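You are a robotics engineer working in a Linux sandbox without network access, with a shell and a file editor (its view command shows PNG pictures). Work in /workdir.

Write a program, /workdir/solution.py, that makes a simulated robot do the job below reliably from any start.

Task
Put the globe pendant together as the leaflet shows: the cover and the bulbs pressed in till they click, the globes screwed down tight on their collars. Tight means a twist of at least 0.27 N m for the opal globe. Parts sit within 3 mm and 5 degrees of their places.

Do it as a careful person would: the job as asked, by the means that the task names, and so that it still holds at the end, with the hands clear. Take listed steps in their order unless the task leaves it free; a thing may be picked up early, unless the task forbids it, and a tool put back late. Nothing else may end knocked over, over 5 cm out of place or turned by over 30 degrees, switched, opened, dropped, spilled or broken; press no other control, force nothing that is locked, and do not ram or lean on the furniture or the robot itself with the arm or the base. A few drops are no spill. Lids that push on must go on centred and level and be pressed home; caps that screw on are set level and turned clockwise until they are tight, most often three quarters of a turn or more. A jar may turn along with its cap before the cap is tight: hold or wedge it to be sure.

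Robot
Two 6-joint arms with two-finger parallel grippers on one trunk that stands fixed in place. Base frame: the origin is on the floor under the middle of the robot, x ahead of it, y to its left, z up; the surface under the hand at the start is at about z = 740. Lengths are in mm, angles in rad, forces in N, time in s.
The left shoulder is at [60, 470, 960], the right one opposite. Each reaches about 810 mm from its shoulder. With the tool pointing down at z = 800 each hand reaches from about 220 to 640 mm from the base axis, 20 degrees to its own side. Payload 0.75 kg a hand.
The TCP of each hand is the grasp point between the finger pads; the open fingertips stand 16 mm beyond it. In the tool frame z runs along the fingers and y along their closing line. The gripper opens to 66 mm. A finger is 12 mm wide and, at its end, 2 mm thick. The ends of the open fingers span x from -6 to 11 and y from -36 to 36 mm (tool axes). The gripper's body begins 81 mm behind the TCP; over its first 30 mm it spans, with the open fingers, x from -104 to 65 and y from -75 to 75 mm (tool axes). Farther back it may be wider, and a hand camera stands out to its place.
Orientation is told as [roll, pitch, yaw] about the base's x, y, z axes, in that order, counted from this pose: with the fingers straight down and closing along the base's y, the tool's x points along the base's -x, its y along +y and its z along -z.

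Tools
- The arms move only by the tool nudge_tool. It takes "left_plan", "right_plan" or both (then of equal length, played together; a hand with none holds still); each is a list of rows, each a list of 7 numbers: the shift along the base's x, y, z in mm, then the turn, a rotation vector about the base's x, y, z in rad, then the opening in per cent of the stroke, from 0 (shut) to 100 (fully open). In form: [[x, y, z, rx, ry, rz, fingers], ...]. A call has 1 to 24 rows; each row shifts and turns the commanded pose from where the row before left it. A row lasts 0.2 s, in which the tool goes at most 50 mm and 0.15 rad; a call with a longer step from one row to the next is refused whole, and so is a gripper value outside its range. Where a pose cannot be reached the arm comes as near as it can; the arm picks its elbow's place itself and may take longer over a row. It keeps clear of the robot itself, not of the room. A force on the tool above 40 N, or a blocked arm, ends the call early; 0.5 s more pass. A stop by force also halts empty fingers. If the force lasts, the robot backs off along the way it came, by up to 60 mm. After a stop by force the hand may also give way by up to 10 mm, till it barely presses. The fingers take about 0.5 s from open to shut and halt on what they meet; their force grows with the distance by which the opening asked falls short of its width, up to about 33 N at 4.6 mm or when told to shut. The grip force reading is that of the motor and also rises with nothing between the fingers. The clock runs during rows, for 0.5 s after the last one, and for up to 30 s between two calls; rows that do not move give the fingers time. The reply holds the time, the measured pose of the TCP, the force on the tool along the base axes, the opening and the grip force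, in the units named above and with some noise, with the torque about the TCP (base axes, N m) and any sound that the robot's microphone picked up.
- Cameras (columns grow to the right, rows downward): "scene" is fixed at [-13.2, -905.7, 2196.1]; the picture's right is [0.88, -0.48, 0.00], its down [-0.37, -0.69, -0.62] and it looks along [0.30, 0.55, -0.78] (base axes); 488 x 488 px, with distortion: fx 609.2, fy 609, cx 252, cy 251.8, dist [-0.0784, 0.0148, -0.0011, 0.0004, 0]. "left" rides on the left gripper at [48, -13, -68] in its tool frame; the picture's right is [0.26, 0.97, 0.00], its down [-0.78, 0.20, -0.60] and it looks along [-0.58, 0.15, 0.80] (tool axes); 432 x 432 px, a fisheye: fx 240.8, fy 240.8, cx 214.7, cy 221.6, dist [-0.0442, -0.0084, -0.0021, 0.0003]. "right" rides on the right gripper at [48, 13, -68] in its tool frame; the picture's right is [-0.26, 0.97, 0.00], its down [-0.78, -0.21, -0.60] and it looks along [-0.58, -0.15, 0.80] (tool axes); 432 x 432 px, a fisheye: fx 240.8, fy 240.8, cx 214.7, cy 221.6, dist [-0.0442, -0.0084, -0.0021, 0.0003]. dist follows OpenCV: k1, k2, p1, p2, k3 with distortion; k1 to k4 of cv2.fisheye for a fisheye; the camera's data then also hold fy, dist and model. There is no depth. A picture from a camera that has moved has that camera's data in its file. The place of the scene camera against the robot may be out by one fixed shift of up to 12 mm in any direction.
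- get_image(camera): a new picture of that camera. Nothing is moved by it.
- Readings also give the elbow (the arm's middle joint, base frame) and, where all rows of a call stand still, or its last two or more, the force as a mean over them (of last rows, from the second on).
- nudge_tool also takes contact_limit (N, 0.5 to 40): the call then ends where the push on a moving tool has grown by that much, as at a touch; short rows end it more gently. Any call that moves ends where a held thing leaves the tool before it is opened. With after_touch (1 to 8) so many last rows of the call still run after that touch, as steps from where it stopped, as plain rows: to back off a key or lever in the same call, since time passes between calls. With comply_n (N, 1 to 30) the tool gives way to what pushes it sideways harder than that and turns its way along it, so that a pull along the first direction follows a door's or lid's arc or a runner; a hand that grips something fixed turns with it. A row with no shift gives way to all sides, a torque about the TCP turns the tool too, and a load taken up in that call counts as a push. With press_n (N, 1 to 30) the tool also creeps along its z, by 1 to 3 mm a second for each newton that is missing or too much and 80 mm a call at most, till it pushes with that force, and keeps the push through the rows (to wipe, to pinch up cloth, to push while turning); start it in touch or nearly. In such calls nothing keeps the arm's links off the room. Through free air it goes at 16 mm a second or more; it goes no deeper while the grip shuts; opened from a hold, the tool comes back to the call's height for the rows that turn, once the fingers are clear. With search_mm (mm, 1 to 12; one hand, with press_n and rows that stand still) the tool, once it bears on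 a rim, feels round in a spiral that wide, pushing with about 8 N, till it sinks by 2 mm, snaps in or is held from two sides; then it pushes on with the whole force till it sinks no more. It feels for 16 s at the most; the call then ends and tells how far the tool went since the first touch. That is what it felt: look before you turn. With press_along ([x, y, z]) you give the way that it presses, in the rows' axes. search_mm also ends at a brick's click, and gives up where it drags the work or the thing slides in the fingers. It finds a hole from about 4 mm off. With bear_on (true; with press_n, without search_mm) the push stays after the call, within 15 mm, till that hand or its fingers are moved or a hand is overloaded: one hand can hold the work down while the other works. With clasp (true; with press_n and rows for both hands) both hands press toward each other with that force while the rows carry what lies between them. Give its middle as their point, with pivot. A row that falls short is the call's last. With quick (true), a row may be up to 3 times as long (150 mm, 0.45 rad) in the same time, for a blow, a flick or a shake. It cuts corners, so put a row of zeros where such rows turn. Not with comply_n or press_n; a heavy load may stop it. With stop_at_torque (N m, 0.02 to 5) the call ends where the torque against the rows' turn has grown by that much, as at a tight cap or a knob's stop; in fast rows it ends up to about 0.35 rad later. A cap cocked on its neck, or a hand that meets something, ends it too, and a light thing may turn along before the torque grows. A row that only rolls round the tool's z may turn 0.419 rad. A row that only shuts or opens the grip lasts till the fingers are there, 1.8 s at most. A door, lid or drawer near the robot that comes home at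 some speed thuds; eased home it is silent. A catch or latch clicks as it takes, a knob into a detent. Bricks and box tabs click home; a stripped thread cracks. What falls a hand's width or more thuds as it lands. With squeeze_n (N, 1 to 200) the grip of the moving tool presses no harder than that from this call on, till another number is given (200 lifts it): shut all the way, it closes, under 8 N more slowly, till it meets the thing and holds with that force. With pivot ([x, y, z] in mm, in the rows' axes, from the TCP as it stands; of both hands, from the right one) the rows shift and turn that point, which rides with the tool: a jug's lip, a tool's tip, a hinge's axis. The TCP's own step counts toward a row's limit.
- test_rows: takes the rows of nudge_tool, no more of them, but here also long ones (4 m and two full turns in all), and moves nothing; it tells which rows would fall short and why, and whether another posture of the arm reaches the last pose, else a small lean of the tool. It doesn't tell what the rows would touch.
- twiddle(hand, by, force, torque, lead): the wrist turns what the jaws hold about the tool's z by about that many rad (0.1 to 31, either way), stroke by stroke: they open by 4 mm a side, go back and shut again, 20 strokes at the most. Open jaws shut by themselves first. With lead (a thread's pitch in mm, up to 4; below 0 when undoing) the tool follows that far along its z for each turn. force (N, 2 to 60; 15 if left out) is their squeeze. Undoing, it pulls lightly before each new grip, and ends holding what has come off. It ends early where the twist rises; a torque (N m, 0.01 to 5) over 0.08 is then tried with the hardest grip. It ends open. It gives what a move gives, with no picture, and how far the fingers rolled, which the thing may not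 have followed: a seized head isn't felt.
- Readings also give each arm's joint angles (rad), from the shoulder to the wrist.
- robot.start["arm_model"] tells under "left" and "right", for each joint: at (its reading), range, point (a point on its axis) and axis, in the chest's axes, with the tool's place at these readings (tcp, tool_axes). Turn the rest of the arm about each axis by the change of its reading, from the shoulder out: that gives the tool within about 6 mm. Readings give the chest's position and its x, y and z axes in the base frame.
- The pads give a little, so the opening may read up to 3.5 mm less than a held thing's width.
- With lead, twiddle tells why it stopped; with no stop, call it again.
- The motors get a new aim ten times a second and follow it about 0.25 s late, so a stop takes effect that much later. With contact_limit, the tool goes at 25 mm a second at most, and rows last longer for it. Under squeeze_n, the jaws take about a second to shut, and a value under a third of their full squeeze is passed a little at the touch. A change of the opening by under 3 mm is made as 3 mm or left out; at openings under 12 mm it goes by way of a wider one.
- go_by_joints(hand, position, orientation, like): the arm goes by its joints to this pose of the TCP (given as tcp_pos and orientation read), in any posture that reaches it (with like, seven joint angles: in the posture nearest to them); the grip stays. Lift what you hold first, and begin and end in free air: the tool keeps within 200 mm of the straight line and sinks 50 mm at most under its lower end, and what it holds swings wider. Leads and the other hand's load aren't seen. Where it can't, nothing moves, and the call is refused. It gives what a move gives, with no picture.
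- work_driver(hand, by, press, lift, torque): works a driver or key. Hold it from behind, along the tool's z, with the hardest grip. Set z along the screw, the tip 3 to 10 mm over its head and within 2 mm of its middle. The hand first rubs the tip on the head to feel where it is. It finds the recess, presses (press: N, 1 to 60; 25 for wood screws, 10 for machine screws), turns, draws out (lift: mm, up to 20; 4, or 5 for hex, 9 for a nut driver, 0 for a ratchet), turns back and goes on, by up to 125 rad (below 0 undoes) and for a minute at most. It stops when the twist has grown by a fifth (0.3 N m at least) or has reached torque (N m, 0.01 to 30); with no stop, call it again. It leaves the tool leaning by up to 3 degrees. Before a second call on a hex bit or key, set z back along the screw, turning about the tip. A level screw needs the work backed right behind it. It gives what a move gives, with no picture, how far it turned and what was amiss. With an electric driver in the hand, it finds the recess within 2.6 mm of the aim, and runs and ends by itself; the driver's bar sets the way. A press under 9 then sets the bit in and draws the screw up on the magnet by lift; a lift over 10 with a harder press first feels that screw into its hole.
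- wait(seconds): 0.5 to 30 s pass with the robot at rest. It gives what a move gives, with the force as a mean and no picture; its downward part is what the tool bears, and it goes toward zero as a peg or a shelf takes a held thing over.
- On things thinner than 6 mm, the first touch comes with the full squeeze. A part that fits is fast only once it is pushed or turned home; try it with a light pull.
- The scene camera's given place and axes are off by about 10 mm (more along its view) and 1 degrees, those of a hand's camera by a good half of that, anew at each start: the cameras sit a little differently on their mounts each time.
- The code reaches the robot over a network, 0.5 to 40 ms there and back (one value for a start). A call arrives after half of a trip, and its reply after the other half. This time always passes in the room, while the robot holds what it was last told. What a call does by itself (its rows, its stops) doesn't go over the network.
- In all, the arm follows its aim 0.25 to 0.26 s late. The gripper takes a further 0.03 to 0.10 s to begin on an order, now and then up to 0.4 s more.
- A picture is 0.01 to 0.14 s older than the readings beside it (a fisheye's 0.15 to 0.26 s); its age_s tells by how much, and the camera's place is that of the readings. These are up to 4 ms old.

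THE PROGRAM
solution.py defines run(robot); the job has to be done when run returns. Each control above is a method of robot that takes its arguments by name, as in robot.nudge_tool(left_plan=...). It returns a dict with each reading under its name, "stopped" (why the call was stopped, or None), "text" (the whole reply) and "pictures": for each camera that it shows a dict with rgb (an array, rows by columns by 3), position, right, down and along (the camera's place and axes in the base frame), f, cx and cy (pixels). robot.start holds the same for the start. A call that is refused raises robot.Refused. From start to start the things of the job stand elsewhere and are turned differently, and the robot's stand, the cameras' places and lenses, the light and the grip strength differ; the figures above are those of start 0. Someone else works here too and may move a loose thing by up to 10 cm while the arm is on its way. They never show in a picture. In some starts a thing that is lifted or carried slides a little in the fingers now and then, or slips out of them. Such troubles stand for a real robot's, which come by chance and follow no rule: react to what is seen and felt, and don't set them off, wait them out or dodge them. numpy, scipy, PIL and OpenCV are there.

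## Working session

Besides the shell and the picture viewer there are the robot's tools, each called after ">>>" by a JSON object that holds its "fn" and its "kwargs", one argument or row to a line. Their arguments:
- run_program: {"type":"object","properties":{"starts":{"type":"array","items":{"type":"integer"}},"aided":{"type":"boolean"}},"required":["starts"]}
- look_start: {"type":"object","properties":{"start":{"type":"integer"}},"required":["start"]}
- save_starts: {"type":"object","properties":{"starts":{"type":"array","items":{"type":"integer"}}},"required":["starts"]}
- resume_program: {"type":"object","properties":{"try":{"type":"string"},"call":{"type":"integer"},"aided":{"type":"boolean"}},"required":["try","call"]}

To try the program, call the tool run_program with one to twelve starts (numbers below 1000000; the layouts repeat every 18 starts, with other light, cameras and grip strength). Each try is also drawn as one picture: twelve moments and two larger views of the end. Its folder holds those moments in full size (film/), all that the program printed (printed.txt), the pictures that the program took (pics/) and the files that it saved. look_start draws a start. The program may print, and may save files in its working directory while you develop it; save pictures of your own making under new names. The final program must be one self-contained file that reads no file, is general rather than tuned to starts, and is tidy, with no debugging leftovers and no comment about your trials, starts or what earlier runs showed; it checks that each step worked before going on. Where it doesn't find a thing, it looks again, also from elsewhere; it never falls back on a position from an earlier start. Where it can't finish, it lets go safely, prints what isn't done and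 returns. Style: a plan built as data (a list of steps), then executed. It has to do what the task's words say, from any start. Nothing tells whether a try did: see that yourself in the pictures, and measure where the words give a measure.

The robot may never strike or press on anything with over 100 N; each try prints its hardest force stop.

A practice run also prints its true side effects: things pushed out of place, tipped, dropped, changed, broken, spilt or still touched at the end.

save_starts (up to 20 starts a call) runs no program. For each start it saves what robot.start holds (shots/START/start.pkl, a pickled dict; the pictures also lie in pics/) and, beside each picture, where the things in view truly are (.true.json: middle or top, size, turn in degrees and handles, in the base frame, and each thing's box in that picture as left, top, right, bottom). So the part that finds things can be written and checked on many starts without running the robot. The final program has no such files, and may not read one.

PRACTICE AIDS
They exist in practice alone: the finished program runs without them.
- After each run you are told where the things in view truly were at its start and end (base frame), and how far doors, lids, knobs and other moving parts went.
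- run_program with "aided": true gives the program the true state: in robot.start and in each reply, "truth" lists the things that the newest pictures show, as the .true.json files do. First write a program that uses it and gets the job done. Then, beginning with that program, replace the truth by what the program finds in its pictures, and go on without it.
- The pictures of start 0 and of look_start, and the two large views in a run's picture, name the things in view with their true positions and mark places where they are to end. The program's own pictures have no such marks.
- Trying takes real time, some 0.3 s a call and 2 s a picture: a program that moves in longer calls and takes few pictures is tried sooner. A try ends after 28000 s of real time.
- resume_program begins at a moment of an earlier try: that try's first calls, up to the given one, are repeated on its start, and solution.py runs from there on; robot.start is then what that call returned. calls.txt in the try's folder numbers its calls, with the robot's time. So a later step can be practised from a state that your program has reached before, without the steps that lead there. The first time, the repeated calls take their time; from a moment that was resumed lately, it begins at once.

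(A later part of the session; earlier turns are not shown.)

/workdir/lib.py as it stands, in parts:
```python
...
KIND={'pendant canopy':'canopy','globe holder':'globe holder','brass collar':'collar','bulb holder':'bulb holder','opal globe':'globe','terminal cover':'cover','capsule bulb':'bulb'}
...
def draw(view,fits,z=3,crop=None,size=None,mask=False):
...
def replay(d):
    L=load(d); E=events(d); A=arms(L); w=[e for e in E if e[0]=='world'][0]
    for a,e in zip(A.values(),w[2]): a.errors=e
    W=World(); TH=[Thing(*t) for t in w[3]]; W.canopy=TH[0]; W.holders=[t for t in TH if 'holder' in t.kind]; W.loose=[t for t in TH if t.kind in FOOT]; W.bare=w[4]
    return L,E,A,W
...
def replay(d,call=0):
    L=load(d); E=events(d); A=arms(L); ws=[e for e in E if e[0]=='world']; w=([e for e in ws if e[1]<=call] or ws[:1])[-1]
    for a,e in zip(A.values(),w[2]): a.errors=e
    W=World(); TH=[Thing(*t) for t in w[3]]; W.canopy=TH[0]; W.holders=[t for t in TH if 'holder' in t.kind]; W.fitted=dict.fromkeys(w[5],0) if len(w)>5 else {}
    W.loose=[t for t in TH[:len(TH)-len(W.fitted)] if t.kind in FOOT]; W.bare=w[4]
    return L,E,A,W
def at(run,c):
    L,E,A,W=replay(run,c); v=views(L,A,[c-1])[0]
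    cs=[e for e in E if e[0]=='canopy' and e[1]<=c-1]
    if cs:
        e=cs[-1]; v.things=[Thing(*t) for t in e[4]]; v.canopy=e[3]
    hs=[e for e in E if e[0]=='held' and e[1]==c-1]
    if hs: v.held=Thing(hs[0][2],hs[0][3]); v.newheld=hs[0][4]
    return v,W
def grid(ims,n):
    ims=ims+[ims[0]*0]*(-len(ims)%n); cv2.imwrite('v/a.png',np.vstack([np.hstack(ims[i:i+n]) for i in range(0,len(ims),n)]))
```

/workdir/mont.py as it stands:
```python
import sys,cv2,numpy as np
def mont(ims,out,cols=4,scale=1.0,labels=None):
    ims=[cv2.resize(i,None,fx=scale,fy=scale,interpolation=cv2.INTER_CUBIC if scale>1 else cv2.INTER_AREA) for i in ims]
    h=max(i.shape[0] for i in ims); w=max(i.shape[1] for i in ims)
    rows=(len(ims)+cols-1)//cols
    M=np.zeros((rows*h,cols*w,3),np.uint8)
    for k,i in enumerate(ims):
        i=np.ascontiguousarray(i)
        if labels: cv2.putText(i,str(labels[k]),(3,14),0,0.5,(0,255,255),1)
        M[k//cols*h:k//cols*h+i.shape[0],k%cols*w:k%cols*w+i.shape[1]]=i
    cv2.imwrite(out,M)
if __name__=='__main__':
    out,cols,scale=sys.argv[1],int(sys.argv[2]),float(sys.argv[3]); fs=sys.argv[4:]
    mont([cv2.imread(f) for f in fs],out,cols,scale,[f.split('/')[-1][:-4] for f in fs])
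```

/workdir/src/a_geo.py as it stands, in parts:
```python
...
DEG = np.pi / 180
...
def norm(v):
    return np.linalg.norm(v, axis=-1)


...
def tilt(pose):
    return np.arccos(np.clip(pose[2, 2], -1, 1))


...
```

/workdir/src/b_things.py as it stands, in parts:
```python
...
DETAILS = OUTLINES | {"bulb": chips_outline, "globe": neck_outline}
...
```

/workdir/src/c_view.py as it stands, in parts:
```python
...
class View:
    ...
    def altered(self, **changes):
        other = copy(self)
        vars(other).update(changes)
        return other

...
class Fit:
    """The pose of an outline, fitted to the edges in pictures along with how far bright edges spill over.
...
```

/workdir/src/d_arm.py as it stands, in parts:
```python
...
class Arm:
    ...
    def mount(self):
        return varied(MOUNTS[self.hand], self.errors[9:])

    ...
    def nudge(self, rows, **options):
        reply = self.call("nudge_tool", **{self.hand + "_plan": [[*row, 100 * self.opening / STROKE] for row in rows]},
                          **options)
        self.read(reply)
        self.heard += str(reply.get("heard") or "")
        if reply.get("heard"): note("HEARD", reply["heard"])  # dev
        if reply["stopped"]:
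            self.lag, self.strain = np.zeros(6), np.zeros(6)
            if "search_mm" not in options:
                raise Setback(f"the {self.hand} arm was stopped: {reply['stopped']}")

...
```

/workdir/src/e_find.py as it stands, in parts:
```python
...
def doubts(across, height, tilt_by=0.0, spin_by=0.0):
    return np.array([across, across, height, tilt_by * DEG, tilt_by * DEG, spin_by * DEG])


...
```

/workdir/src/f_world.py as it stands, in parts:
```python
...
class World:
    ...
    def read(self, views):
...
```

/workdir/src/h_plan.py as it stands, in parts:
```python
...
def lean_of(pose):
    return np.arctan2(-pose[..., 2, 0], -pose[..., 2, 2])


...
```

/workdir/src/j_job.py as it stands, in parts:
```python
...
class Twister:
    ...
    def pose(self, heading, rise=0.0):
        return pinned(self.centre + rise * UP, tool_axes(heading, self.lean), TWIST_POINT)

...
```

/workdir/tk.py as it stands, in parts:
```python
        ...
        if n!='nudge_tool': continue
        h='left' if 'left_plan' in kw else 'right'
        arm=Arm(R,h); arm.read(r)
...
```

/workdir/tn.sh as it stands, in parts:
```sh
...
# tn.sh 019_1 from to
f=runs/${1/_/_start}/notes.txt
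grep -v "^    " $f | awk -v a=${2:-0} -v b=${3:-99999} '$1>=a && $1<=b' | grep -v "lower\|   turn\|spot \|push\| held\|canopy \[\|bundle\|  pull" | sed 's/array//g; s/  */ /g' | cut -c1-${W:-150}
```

View /workdir/v/a.png

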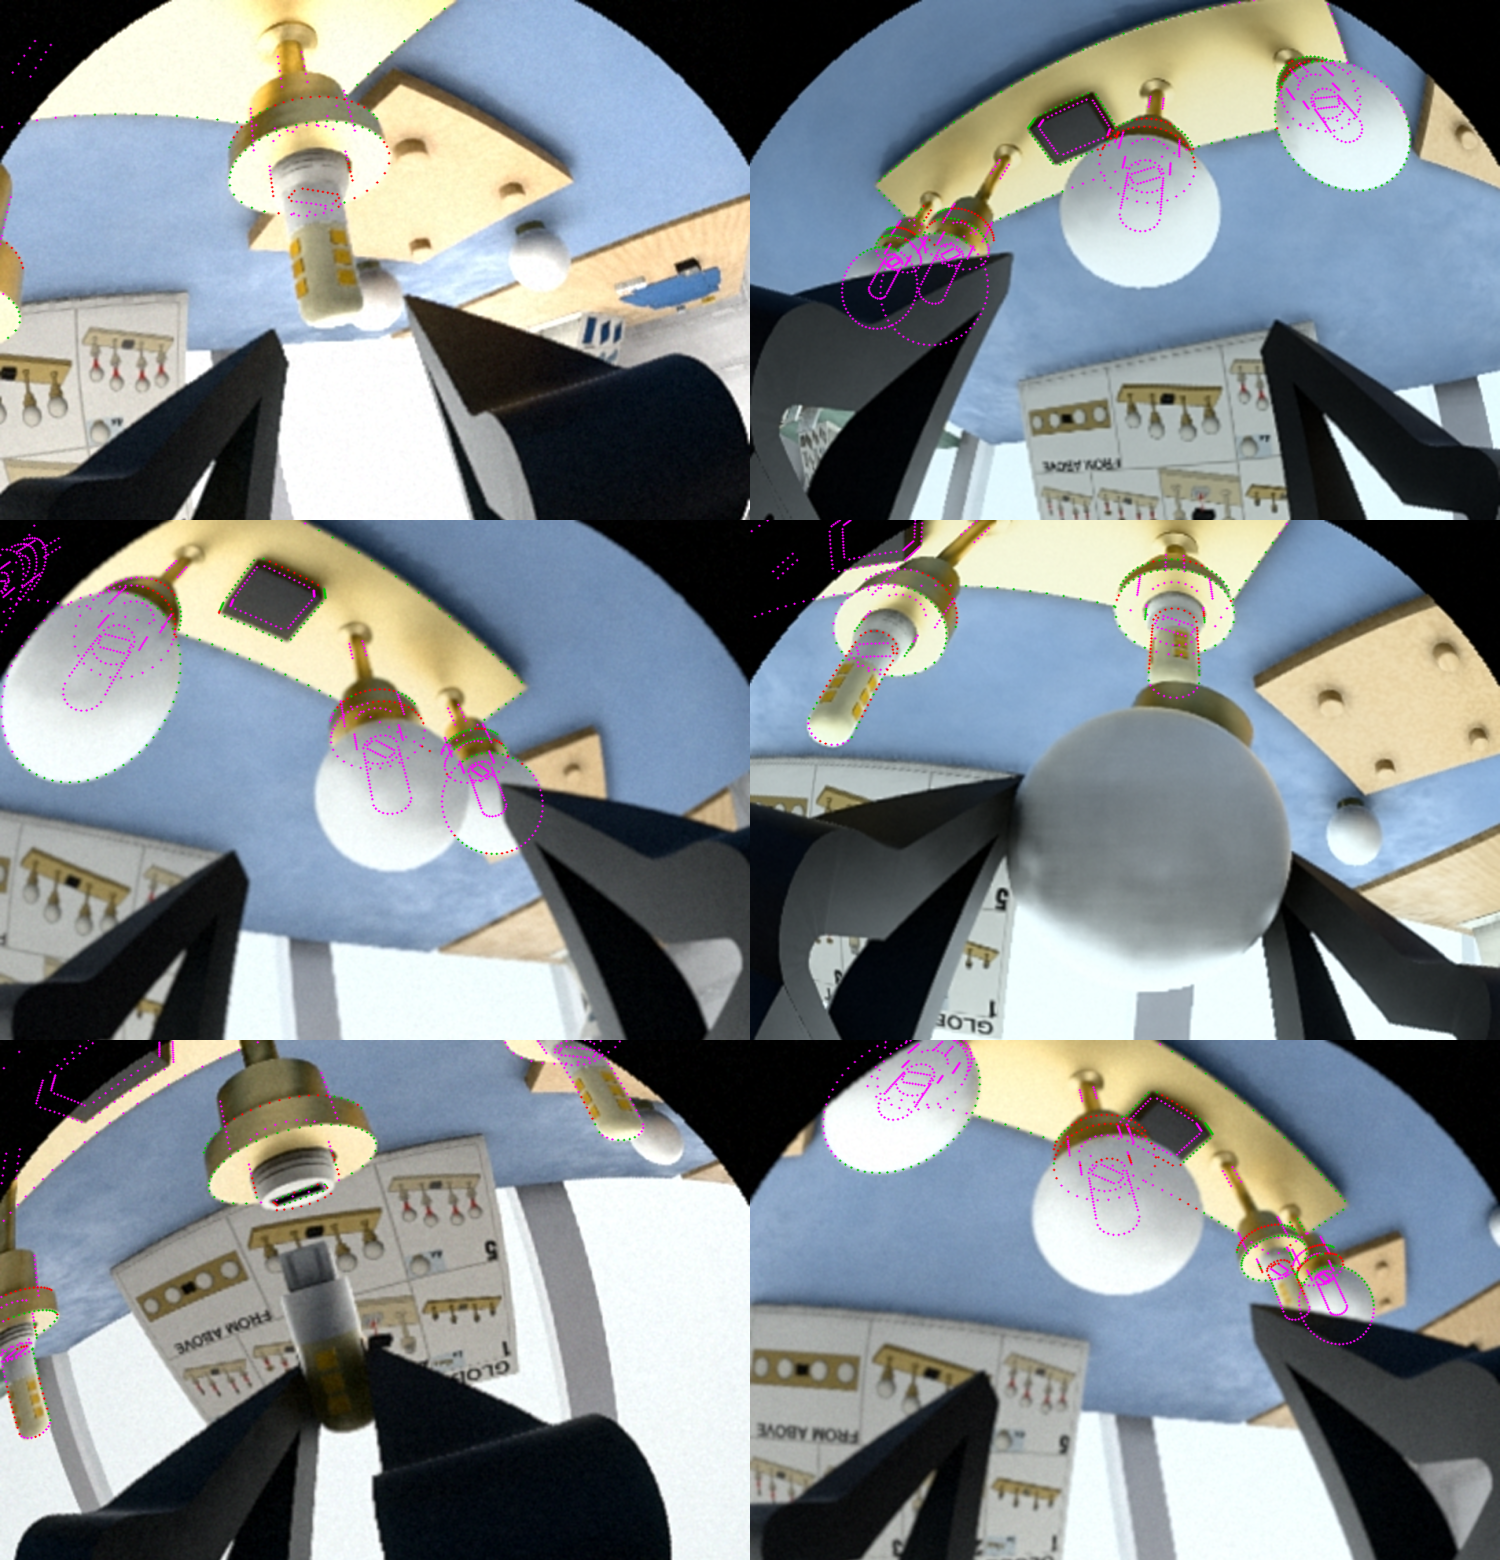

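```bash
cd /workdir && cat > th3.py <<'EOF'
from lib import *
import glob
kinds=sys.argv[1].split(',')
for d in sorted(sum([glob.glob('runs/%s*'%a.replace('_','_start')) for a in sys.argv[2:]],[])):
    run=d[5:]
    try: L,E,A,W=replay(run)
    except Exception: continue
    out=run[:3]+'_'+run[9:]+': '
    for e in E:
        if e[0]=='aim' and e[2] in kinds:
            j=e[1]+3
            if j>=len(L) or any(L[k][0]!='nudge_tool' for k in range(e[1]+1,j+1)) or 'clock' not in L[j][2]: continue
            h='left' if 'left_plan' in L[j][1] else 'right'; a=A[h]; a.read(L[j][2]); P=a.pose@e[6]
            ts=[t for t in L[j][2].get('truth') or [] if KIND.get(t['name'])==e[2]]
            if not ts: continue
            t=min(ts,key=lambda t:norm(t['centre']-P[:3,3]))
            out+='%d:%s lean%.0f est%.0f true%d | '%(e[1]+1,e[2][0],lean_of(a.pose)/DEG,tilt(P)/DEG,t['tilt'])
    print(out); del L,E
EOF
python3 th3.py bulb,globe 018 019; cat tb.py
```

```text
018_14: 147:b lean32 est1 true0 | 203:g lean27 est1 true1 | 429:b lean36 est0 true1 | 450:b lean29 est1 true1 | 614:b lean36 est0 true1 | 635:b lean27 est0 true1 | 687:g lean59 est0 true0 | 
018_15: 149:b lean31 est0 true1 | 204:g lean40 est1 true0 | 500:b lean36 est1 true1 | 555:g lean54 est1 true1 | 
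018_17: 150:b lean25 est0 true1 | 302:b lean27 est1 true1 | 388:g lean19 est0 true0 | 600:b lean32 est1 true1 | 656:g lean36 est0 true0 | 
018_2: 219:b lean30 est1 true1 | 278:g lean32 est1 true1 | 541:b lean30 est0 true1 | 594:g lean36 est1 true1 | 
018_3: 152:b lean31 est1 true1 | 280:g lean41 est1 true1 | 505:b lean15 est0 true0 | 561:g lean31 est1 true0 | 
018_7: 184:b lean25 est0 true0 | 242:g lean21 est1 true1 | 436:b lean31 est1 true1 | 494:g lean36 est0 true0 | 
019_0: 603:b lean26 est1 true1 | 688:b lean60 est0 true1 | 757:b lean30 est1 true1 | 833:b lean40 est0 true0 | 888:g lean36 est1 true1 | 1066:g lean38 est1 true16 | 1079:g lean38 est0 true14 | 1093:g lean38 est0 true14 | 1214:g lean26 est0 true0 | 1374:g lean42 est1 true1 | 1558:g lean38 est1 true2 | 
019_1: 1868:b lean28 est1 true3 | 1901:b lean23 est1 true2 | 1920:b lean18 est1 true1 | 1984:b lean50 est0 true0 | 2123:b lean36 est1 true0 | 2185:b lean68 est1 true8 | 
019_12: 575:b lean23 est0 true3 | 710:b lean23 est0 true30 | 
019_2: 369:b lean31 est1 true1 | 499:b lean45 est1 true11 | 639:b lean43 est1 true20 | 648:b lean61 est1 true2 | 770:b lean40 est2 true18 | 778:b lean57 est1 true1 | 
019_5: 566:b lean4 est0 true1 | 663:b lean35 est0 true0 | 
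from lib import *
ims=[]
for a in sys.argv[1:]:
    run,c=a.split(':'); c=int(c); run=run.replace('_','_start')
    v,W=at(run,c); w=v.altered(pose=v.arm.mount(),clear=v.lens,leniency=.4)
    for P in (v.held.pose,v.newheld):
        g=Fit([w],DETAILS[v.held.kind],P,doubts(.1,.1,.1,.1),(2,))
        ims.append(draw(w,[g],5,20,500)); print(a,g.hits,round(g.support,2),round(g.sure,2))
grid(ims,4 if len(ims)>2 else 2)
```

```bash
cd /workdir && cat > tb.py <<'EOF'
from lib import *
ims=[]
for a in sys.argv[1:]:
    run,c=a.split(':'); c=int(c); run=run.replace('_','_start')
    v,W=at(run,c); w=v.altered(pose=v.arm.mount(),clear=v.lens,leniency=2)
    g=Fit([w],DETAILS[v.held.kind],v.newheld,doubts(.1,.1,.1,.1),(2,))
    ims.append(draw(w,[g],5,25,400)); print(a,g.hits,round(g.support,2),v.newheld[:3,3],end=' | '); del v,w,g
grid(ims,4 if len(ims)>2 else 2)
EOF
python3 tb.py 019_0:1060 019_0:1066 019_1:2179 019_1:2182 019_1:2185 019_1:1868 019_12:575 019_12:710 019_2:499 019_2:639 019_2:770 019_0:1558
```

```text
019_0:1060 55 0.67 [3.2 0.  2.7] | 019_0:1066 41 0.5 [3.1 0.  2.7] | 019_1:2179 65 0.68 [12.4 -0.1 12.7] | 019_1:2182 66 0.69 [11.6 -0.4 13.7] | 019_1:2185 65 0.68 [11.6 -0.4 13.7] | 019_1:1868 59 0.69 [ 4.4 -0.9 20.2] | 019_12:575 64 0.67 [ 7.8  0.1 16.4] | 019_12:710 65 0.68 [ 5.2  0.2 14.9] | 019_2:499 78 0.78 [11.  -0.1 17.4] | 019_2:639 55 0.63 [ 8.7  0.  16. ] | 019_2:770 74 0.75 [ 8.5 -0.2 16.6] | 019_0:1558 73 0.89 [3.5 0.4 3. ] | 
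```

View /workdir/v/a.png

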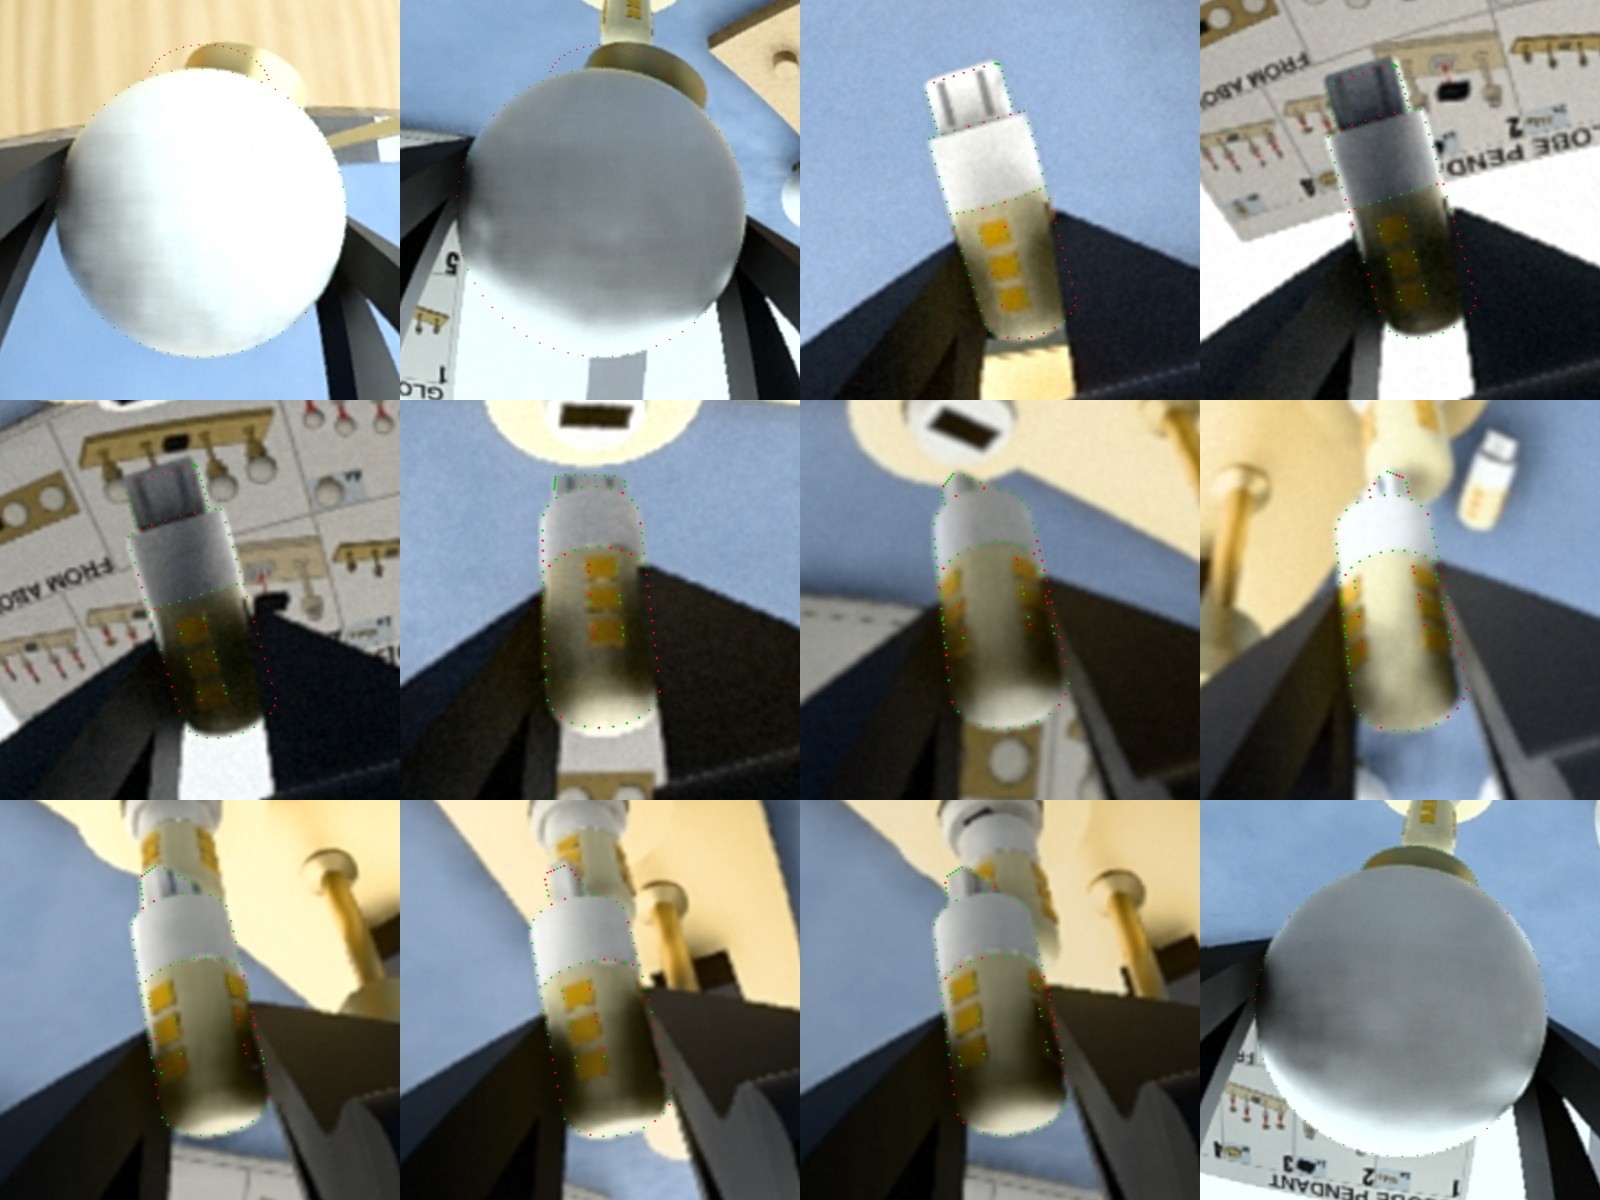

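```bash
cd /workdir && cat > th4.py <<'EOF'
from lib import *
import glob
for d in sorted(sum([glob.glob('runs/%s*'%a.replace('_','_start')) for a in sys.argv[1:]],[])):
    run=d[5:]
    try: L,E,A,W=replay(run)
    except Exception: continue
    N={int(l.split()[0]):l for l in open(d+'/notes.txt') if ' held ' in l}
    last=None; n=0
    for e in E:
        if e[0]=='held':
            j=e[1]; h=L[j][1]['camera']; a=A[h]; a.read(L[j-1][2]); P=a.pose@e[4]
            ts=[t for t in L[j][2].get('truth') or L[j-1][2].get('truth') or [] if KIND.get(t['name'])==e[2]]
            if not ts: continue
            t=min(ts,key=lambda t:norm(t['centre']-P[:3,3])); err=t['centre']-(a.pose@e[3])[:3,3]; n+=1
            fresh=last is None or not np.allclose(last[1],e[3])
            if 'SLID' in N.get(j+1,'') or (not fresh and norm(err-last[0])>4.5) or abs(t['tilt']-tilt(P)/DEG)>4:
                print(run[:3]+'_'+run[9:],j+1,e[2],'fresh' if fresh else 'moved %s'%(err-last[0]),'est',P[:3,3]-(a.pose@e[3])[:3,3],'tilt was %.0f est %.0f true %d'%(tilt(a.pose@e[3])/DEG,tilt(P)/DEG,t['tilt']),'SLID'*('SLID' in N.get(j+1,'')))
            last=(t['centre']-P[:3,3],e[4])
    del L,E
EOF
python3 th4.py 016 017 018 019_0 019_1 019_5 | grep -v 019_12
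```

```text
016_14 572 bulb fresh est [1.4 0.5 0.2] tilt was 1 est 47 true 2 
016_17 80 cover fresh est [ 0.   0.7 -4. ] tilt was 1 est 18 true 1 
016_17 84 cover moved [-2.   1.6  0. ] est [-0.1 -0.  -0.1] tilt was 17 est 17 true 1 
016_17 87 cover fresh est [ 0.2  0.  -0.1] tilt was 0 est 0 true 17 
016_17 547 bulb fresh est [-0.9 -0.1 -0. ] tilt was 91 est 85 true 90 
016_17 550 bulb moved [ 0.3  0.  -2.3] est [-0.2  0.1  0.1] tilt was 5 est 5 true 1 
016_2 123 cover moved [-3.2 -0.5 -4.9] est [-0.7 -0.  -3.6] tilt was 1 est 1 true 1 
016_2 375 collar fresh est [ 0.1  0.5 -0. ] tilt was 1 est 1 true 179 
016_2 378 collar fresh est [ 0.2  0.2 -0.1] tilt was 1 est 1 true 179 
016_2 381 collar fresh est [ 0.1  0.1 -0.1] tilt was 0 est 0 true 180 
016_2 406 collar fresh est [ 0.2  0.2 -0.1] tilt was 1 est 1 true 179 
016_2 432 collar fresh est [ 0.1  0.1 -0. ] tilt was 0 est 3 true 176 
016_2 452 collar moved [ 0.2 -0.3 -4.2] est [-0.3  0.2 -4.2] tilt was 0 est 20 true 160 
016_2 556 collar fresh est [ 0.1 -0.4 -0.4] tilt was 1 est 1 true 179 
016_2 559 collar fresh est [ 0.1 -0.1 -0.2] tilt was 0 est 0 true 180 
016_2 562 collar fresh est [ 0.  -0.  -0.1] tilt was 0 est 0 true 180 
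016_3 238 cover moved [-8.4 -2.6 -1.6] est [-0.2 -0.  -0. ] tilt was 1 est 1 true 1 
018_14 450 bulb moved [4.7 3.2 7. ] est [6.3 3.8 5.3] tilt was 1 est 8 true 9 SLID
018_14 469 bulb moved [ 3.5 -0.7  3.4] est [0.7 0.  3.6] tilt was 0 est 9 true 9 SLID
018_14 635 bulb moved [4.9 2.4 8.5] est [4.2 2.3 8.7] tilt was 1 est 9 true 8 SLID
018_14 684 globe moved [ 2.1 -0.9  0.6] est [ 3.7 -1.9 -0.9] tilt was 1 est 4 true 4 SLID
018_14 687 globe moved [-0.   0.  -0.9] est [-3.2  1.6  1.5] tilt was 1 est 1 true 1 SLID
018_17 175 bulb moved [-4.1 -1.8  5.4] est [-2.6 -1.5  4.7] tilt was 0 est 7 true 7 SLID
018_17 600 bulb moved [-0.5  0.2 -0. ] est [-0.3 -0.3  0.6] tilt was 0 est 2 true 1 SLID
018_2 591 globe moved [ 2.2 -0.1  1.8] est [ 0.2 -0.1  1.3] tilt was 0 est 0 true 0 SLID
018_3 277 globe moved [-2.3 -4.3 -1.2] est [-0.1  0.1 -0.1] tilt was 1 est 1 true 1 
018_7 436 bulb moved [0.3 1.1 0. ] est [-0.5 -0.2  0.2] tilt was 1 est 1 true 1 SLID
018_7 491 globe moved [0.4 0.7 0.9] est [-1.3  1.2  0.8] tilt was 1 est 2 true 2 SLID
018_7 494 globe moved [-1.9  1.8  0.3] est [-1.6  1.7  0.5] tilt was 0 est 1 true 1 SLID
019_0 128 cover moved [ 1.1 -0.1 -3.9] est [-0.3  0.7 -4.1] tilt was 2 est 3 true 3 SLID
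019_0 1060 globe fresh est [0.1 0.2 0.1] tilt was 68 est 68 true 78 
019_0 1063 globe moved [-1.9 -2.2 -1.8] est [ 0.  -0.   0.1] tilt was 0 est 0 true 16 
019_0 1066 globe moved [-0.4  0.4  0.2] est [ 0. -0.  0.] tilt was 1 est 1 true 16 
019_0 1079 globe moved [ 0.3 -0.1 -0.8] est [-0.1 -0.  -0. ] tilt was 0 est 0 true 14 
019_0 1093 globe moved [ 0.2 -0.2 -0. ] est [-0. -0.  0.] tilt was 0 est 0 true 14 
019_0 1107 globe moved [0.2 0.8 0.4] est [ 0.  -0.1 -0. ] tilt was 1 est 1 true 14 
019_1 1862 bulb fresh est [ 2.4  2.6 -1.7] tilt was 0 est 7 true 0 SLID
019_1 1865 bulb moved [0.4 2.3 1.4] est [-0.4 -0.3 -0.8] tilt was 7 est 3 true 1 SLID
019_1 1901 bulb moved [1.8 0.2 3.7] est [2.  1.  4.3] tilt was 0 est 5 true 5 SLID
019_1 1920 bulb moved [0.8 0.2 0.4] est [-1.7 -0.   2.6] tilt was 0 est 5 true 5 SLID
019_1 2182 bulb moved [3.  0.3 0.1] est [ 1.2 -0.3  0.5] tilt was 1 est 8 true 1 SLID
019_1 2185 bulb moved [-0.4  0.3  0.1] est [ 0.  0. -0.] tilt was 0 est 0 true 8 
```

```bash
cd /workdir && sed -n 1,91p src/c_view.py | grep -v '^$' | head -90; sed -n '/^def views/,/^def draw/p' lib.py
```

```text
# ---------------------------------------------------------------------------------------------------- pictures
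def table_colour(picture):
    rgb = cv2.GaussianBlur(np.float32(picture["rgb"]), (0, 0), 1.5).reshape(-1, 3)
    rgb = rgb[rgb.mean(1) > 70]
    blue = rgb[:, 2] / (rgb[:, 0] + 1)
    return np.median(rgb[blue >= np.percentile(blue, 60)], 0)
class View:
    """A hand camera's picture, its lens and pose, and maps of how well each pixel fits each material."""
    leniency = 0.0  # how much more like the material than the thing itself its background may look
    def __init__(self, picture, arm):
        self.arm, self.q, self.width = arm, arm.q, arm.width
        self.focal = np.array([picture["f"], picture["fy"]])
        self.middle = np.array([picture["cx"], picture["cy"]])
        self.bend = np.r_[picture["dist"][::-1], 1]
        self.rgb = picture["rgb"]  # dev
        rgb = np.float32(picture["rgb"])
        ratio = np.log((cv2.GaussianBlur(rgb, (0, 0), 0.6) + 8) / (arm.table_colour + 8))
        warm, light = ratio[..., 0] - ratio[..., 2], ratio.mean(2)
        lit, plain = ramp(light, -1.2, -0.8), ramp(np.abs(warm - 0.3), 0.28, 0.08)
        self.colour = rgb / arm.table_colour.mean()
        self.maps = {
            "table": ramp(warm, 0.18, 0.08) * lit,
            "thing": ramp(warm, 0.08, 0.28) * lit,
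            "white": ramp(warm, 0.08, 0.22) * ramp(warm, 0.62, 0.46) * ramp(light, -0.9, -0.5),
            "brass": ramp(warm, 0.3, 0.55) * lit,
            "pale": 0.7 * light - 2.5 * np.abs(warm - 0.5),
            "dark": ramp(light, -0.3, -1.3),
            "shine": light + 0.6 * warm,
            "warm": 1.5 * warm,
            "plain": plain,
            "sooty": 0.7 * (plain - light),
        }
        rows, columns = np.indices(warm.shape)
        self.lens = np.float32(np.hypot(columns - self.middle[0], rows - self.middle[1]) < 0.95 * self.focal[0])
        self.locate()
    @property
    def eye(self):
        return self.pose[:3, 3]
    def altered(self, **changes):
        other = copy(self)
        vars(other).update(changes)
        return other
    def locate(self):
        """Take the camera's pose from what is now known of the arm, and blank out the fingers."""
        mount = self.arm.mount()
        self.pose = self.arm.pose_at(self.q) @ mount
        clear = np.uint8(self.lens)
        levels = np.linspace(15.7, -78, 20)
        for side, pair in product((1, -1), zip(levels, levels[1:])):
            corners = self.project([p for z in pair for p in finger_section(z, self.width, side, 5)], mount)
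            cv2.fillConvexPoly(clear, cv2.convexHull(np.int32(np.round(corners))), 0)
        self.clear = np.float32(cv2.erode(clear, np.ones((3, 3), np.uint8), borderValue=0))
    def spread(self, angle):
        """How far from the picture's middle, in focal lengths, a ray at this angle lands."""
        return angle * np.polyval(self.bend, angle * angle)
    def project(self, points, pose=None):
        pose = self.pose if pose is None else pose
        p = (np.asarray(points, float) - pose[:3, 3]) @ pose[:3, :3]
        off = np.maximum(np.hypot(p[..., 0], p[..., 1]), 1e-9)
        angle = np.minimum(np.arctan2(off, p[..., 2]), 1.6)
        return self.middle + self.focal * p[..., :2] * (self.spread(angle) / off)[..., None]
    def at_height(self, pixel, z):
        p = (pixel - self.middle) / self.focal
        angles = np.linspace(0, 1.5, 300)
        angle = np.interp(norm(p), self.spread(angles), angles)
        ray = self.pose[:3, :3] @ np.r_[unit(p) * np.sin(angle), np.cos(angle)]
        return self.eye + ray * (z - self.eye[2]) / min(ray[2], -1e-3)
    @staticmethod
    def sample(image, pixels):
        p = np.float32(pixels)
        flat = p.reshape(-1, p.shape[-2] if p.ndim > 1 else 1, 2)
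        return cv2.remap(image, flat, None, cv2.INTER_LINEAR).reshape(p.shape[:-1] + image.shape[2:])
    def shows(self, material, points):
        return self.sample(self.maps[material], self.project(points))
    def sees(self, points):
        return self.sample(self.clear, self.project(points)) > 0.99
def views(L,A,sel=None):
    out=[]
    for i,h,p,last in pics(L):
        if sel is not None and i not in sel: continue
        A[h].read(last); v=View(p,A[h]); v.i=i; v.truth=last.get('truth'); out.append(v)
    return out
def draw(view,fits,z=3,crop=None,size=None,mask=False):
```

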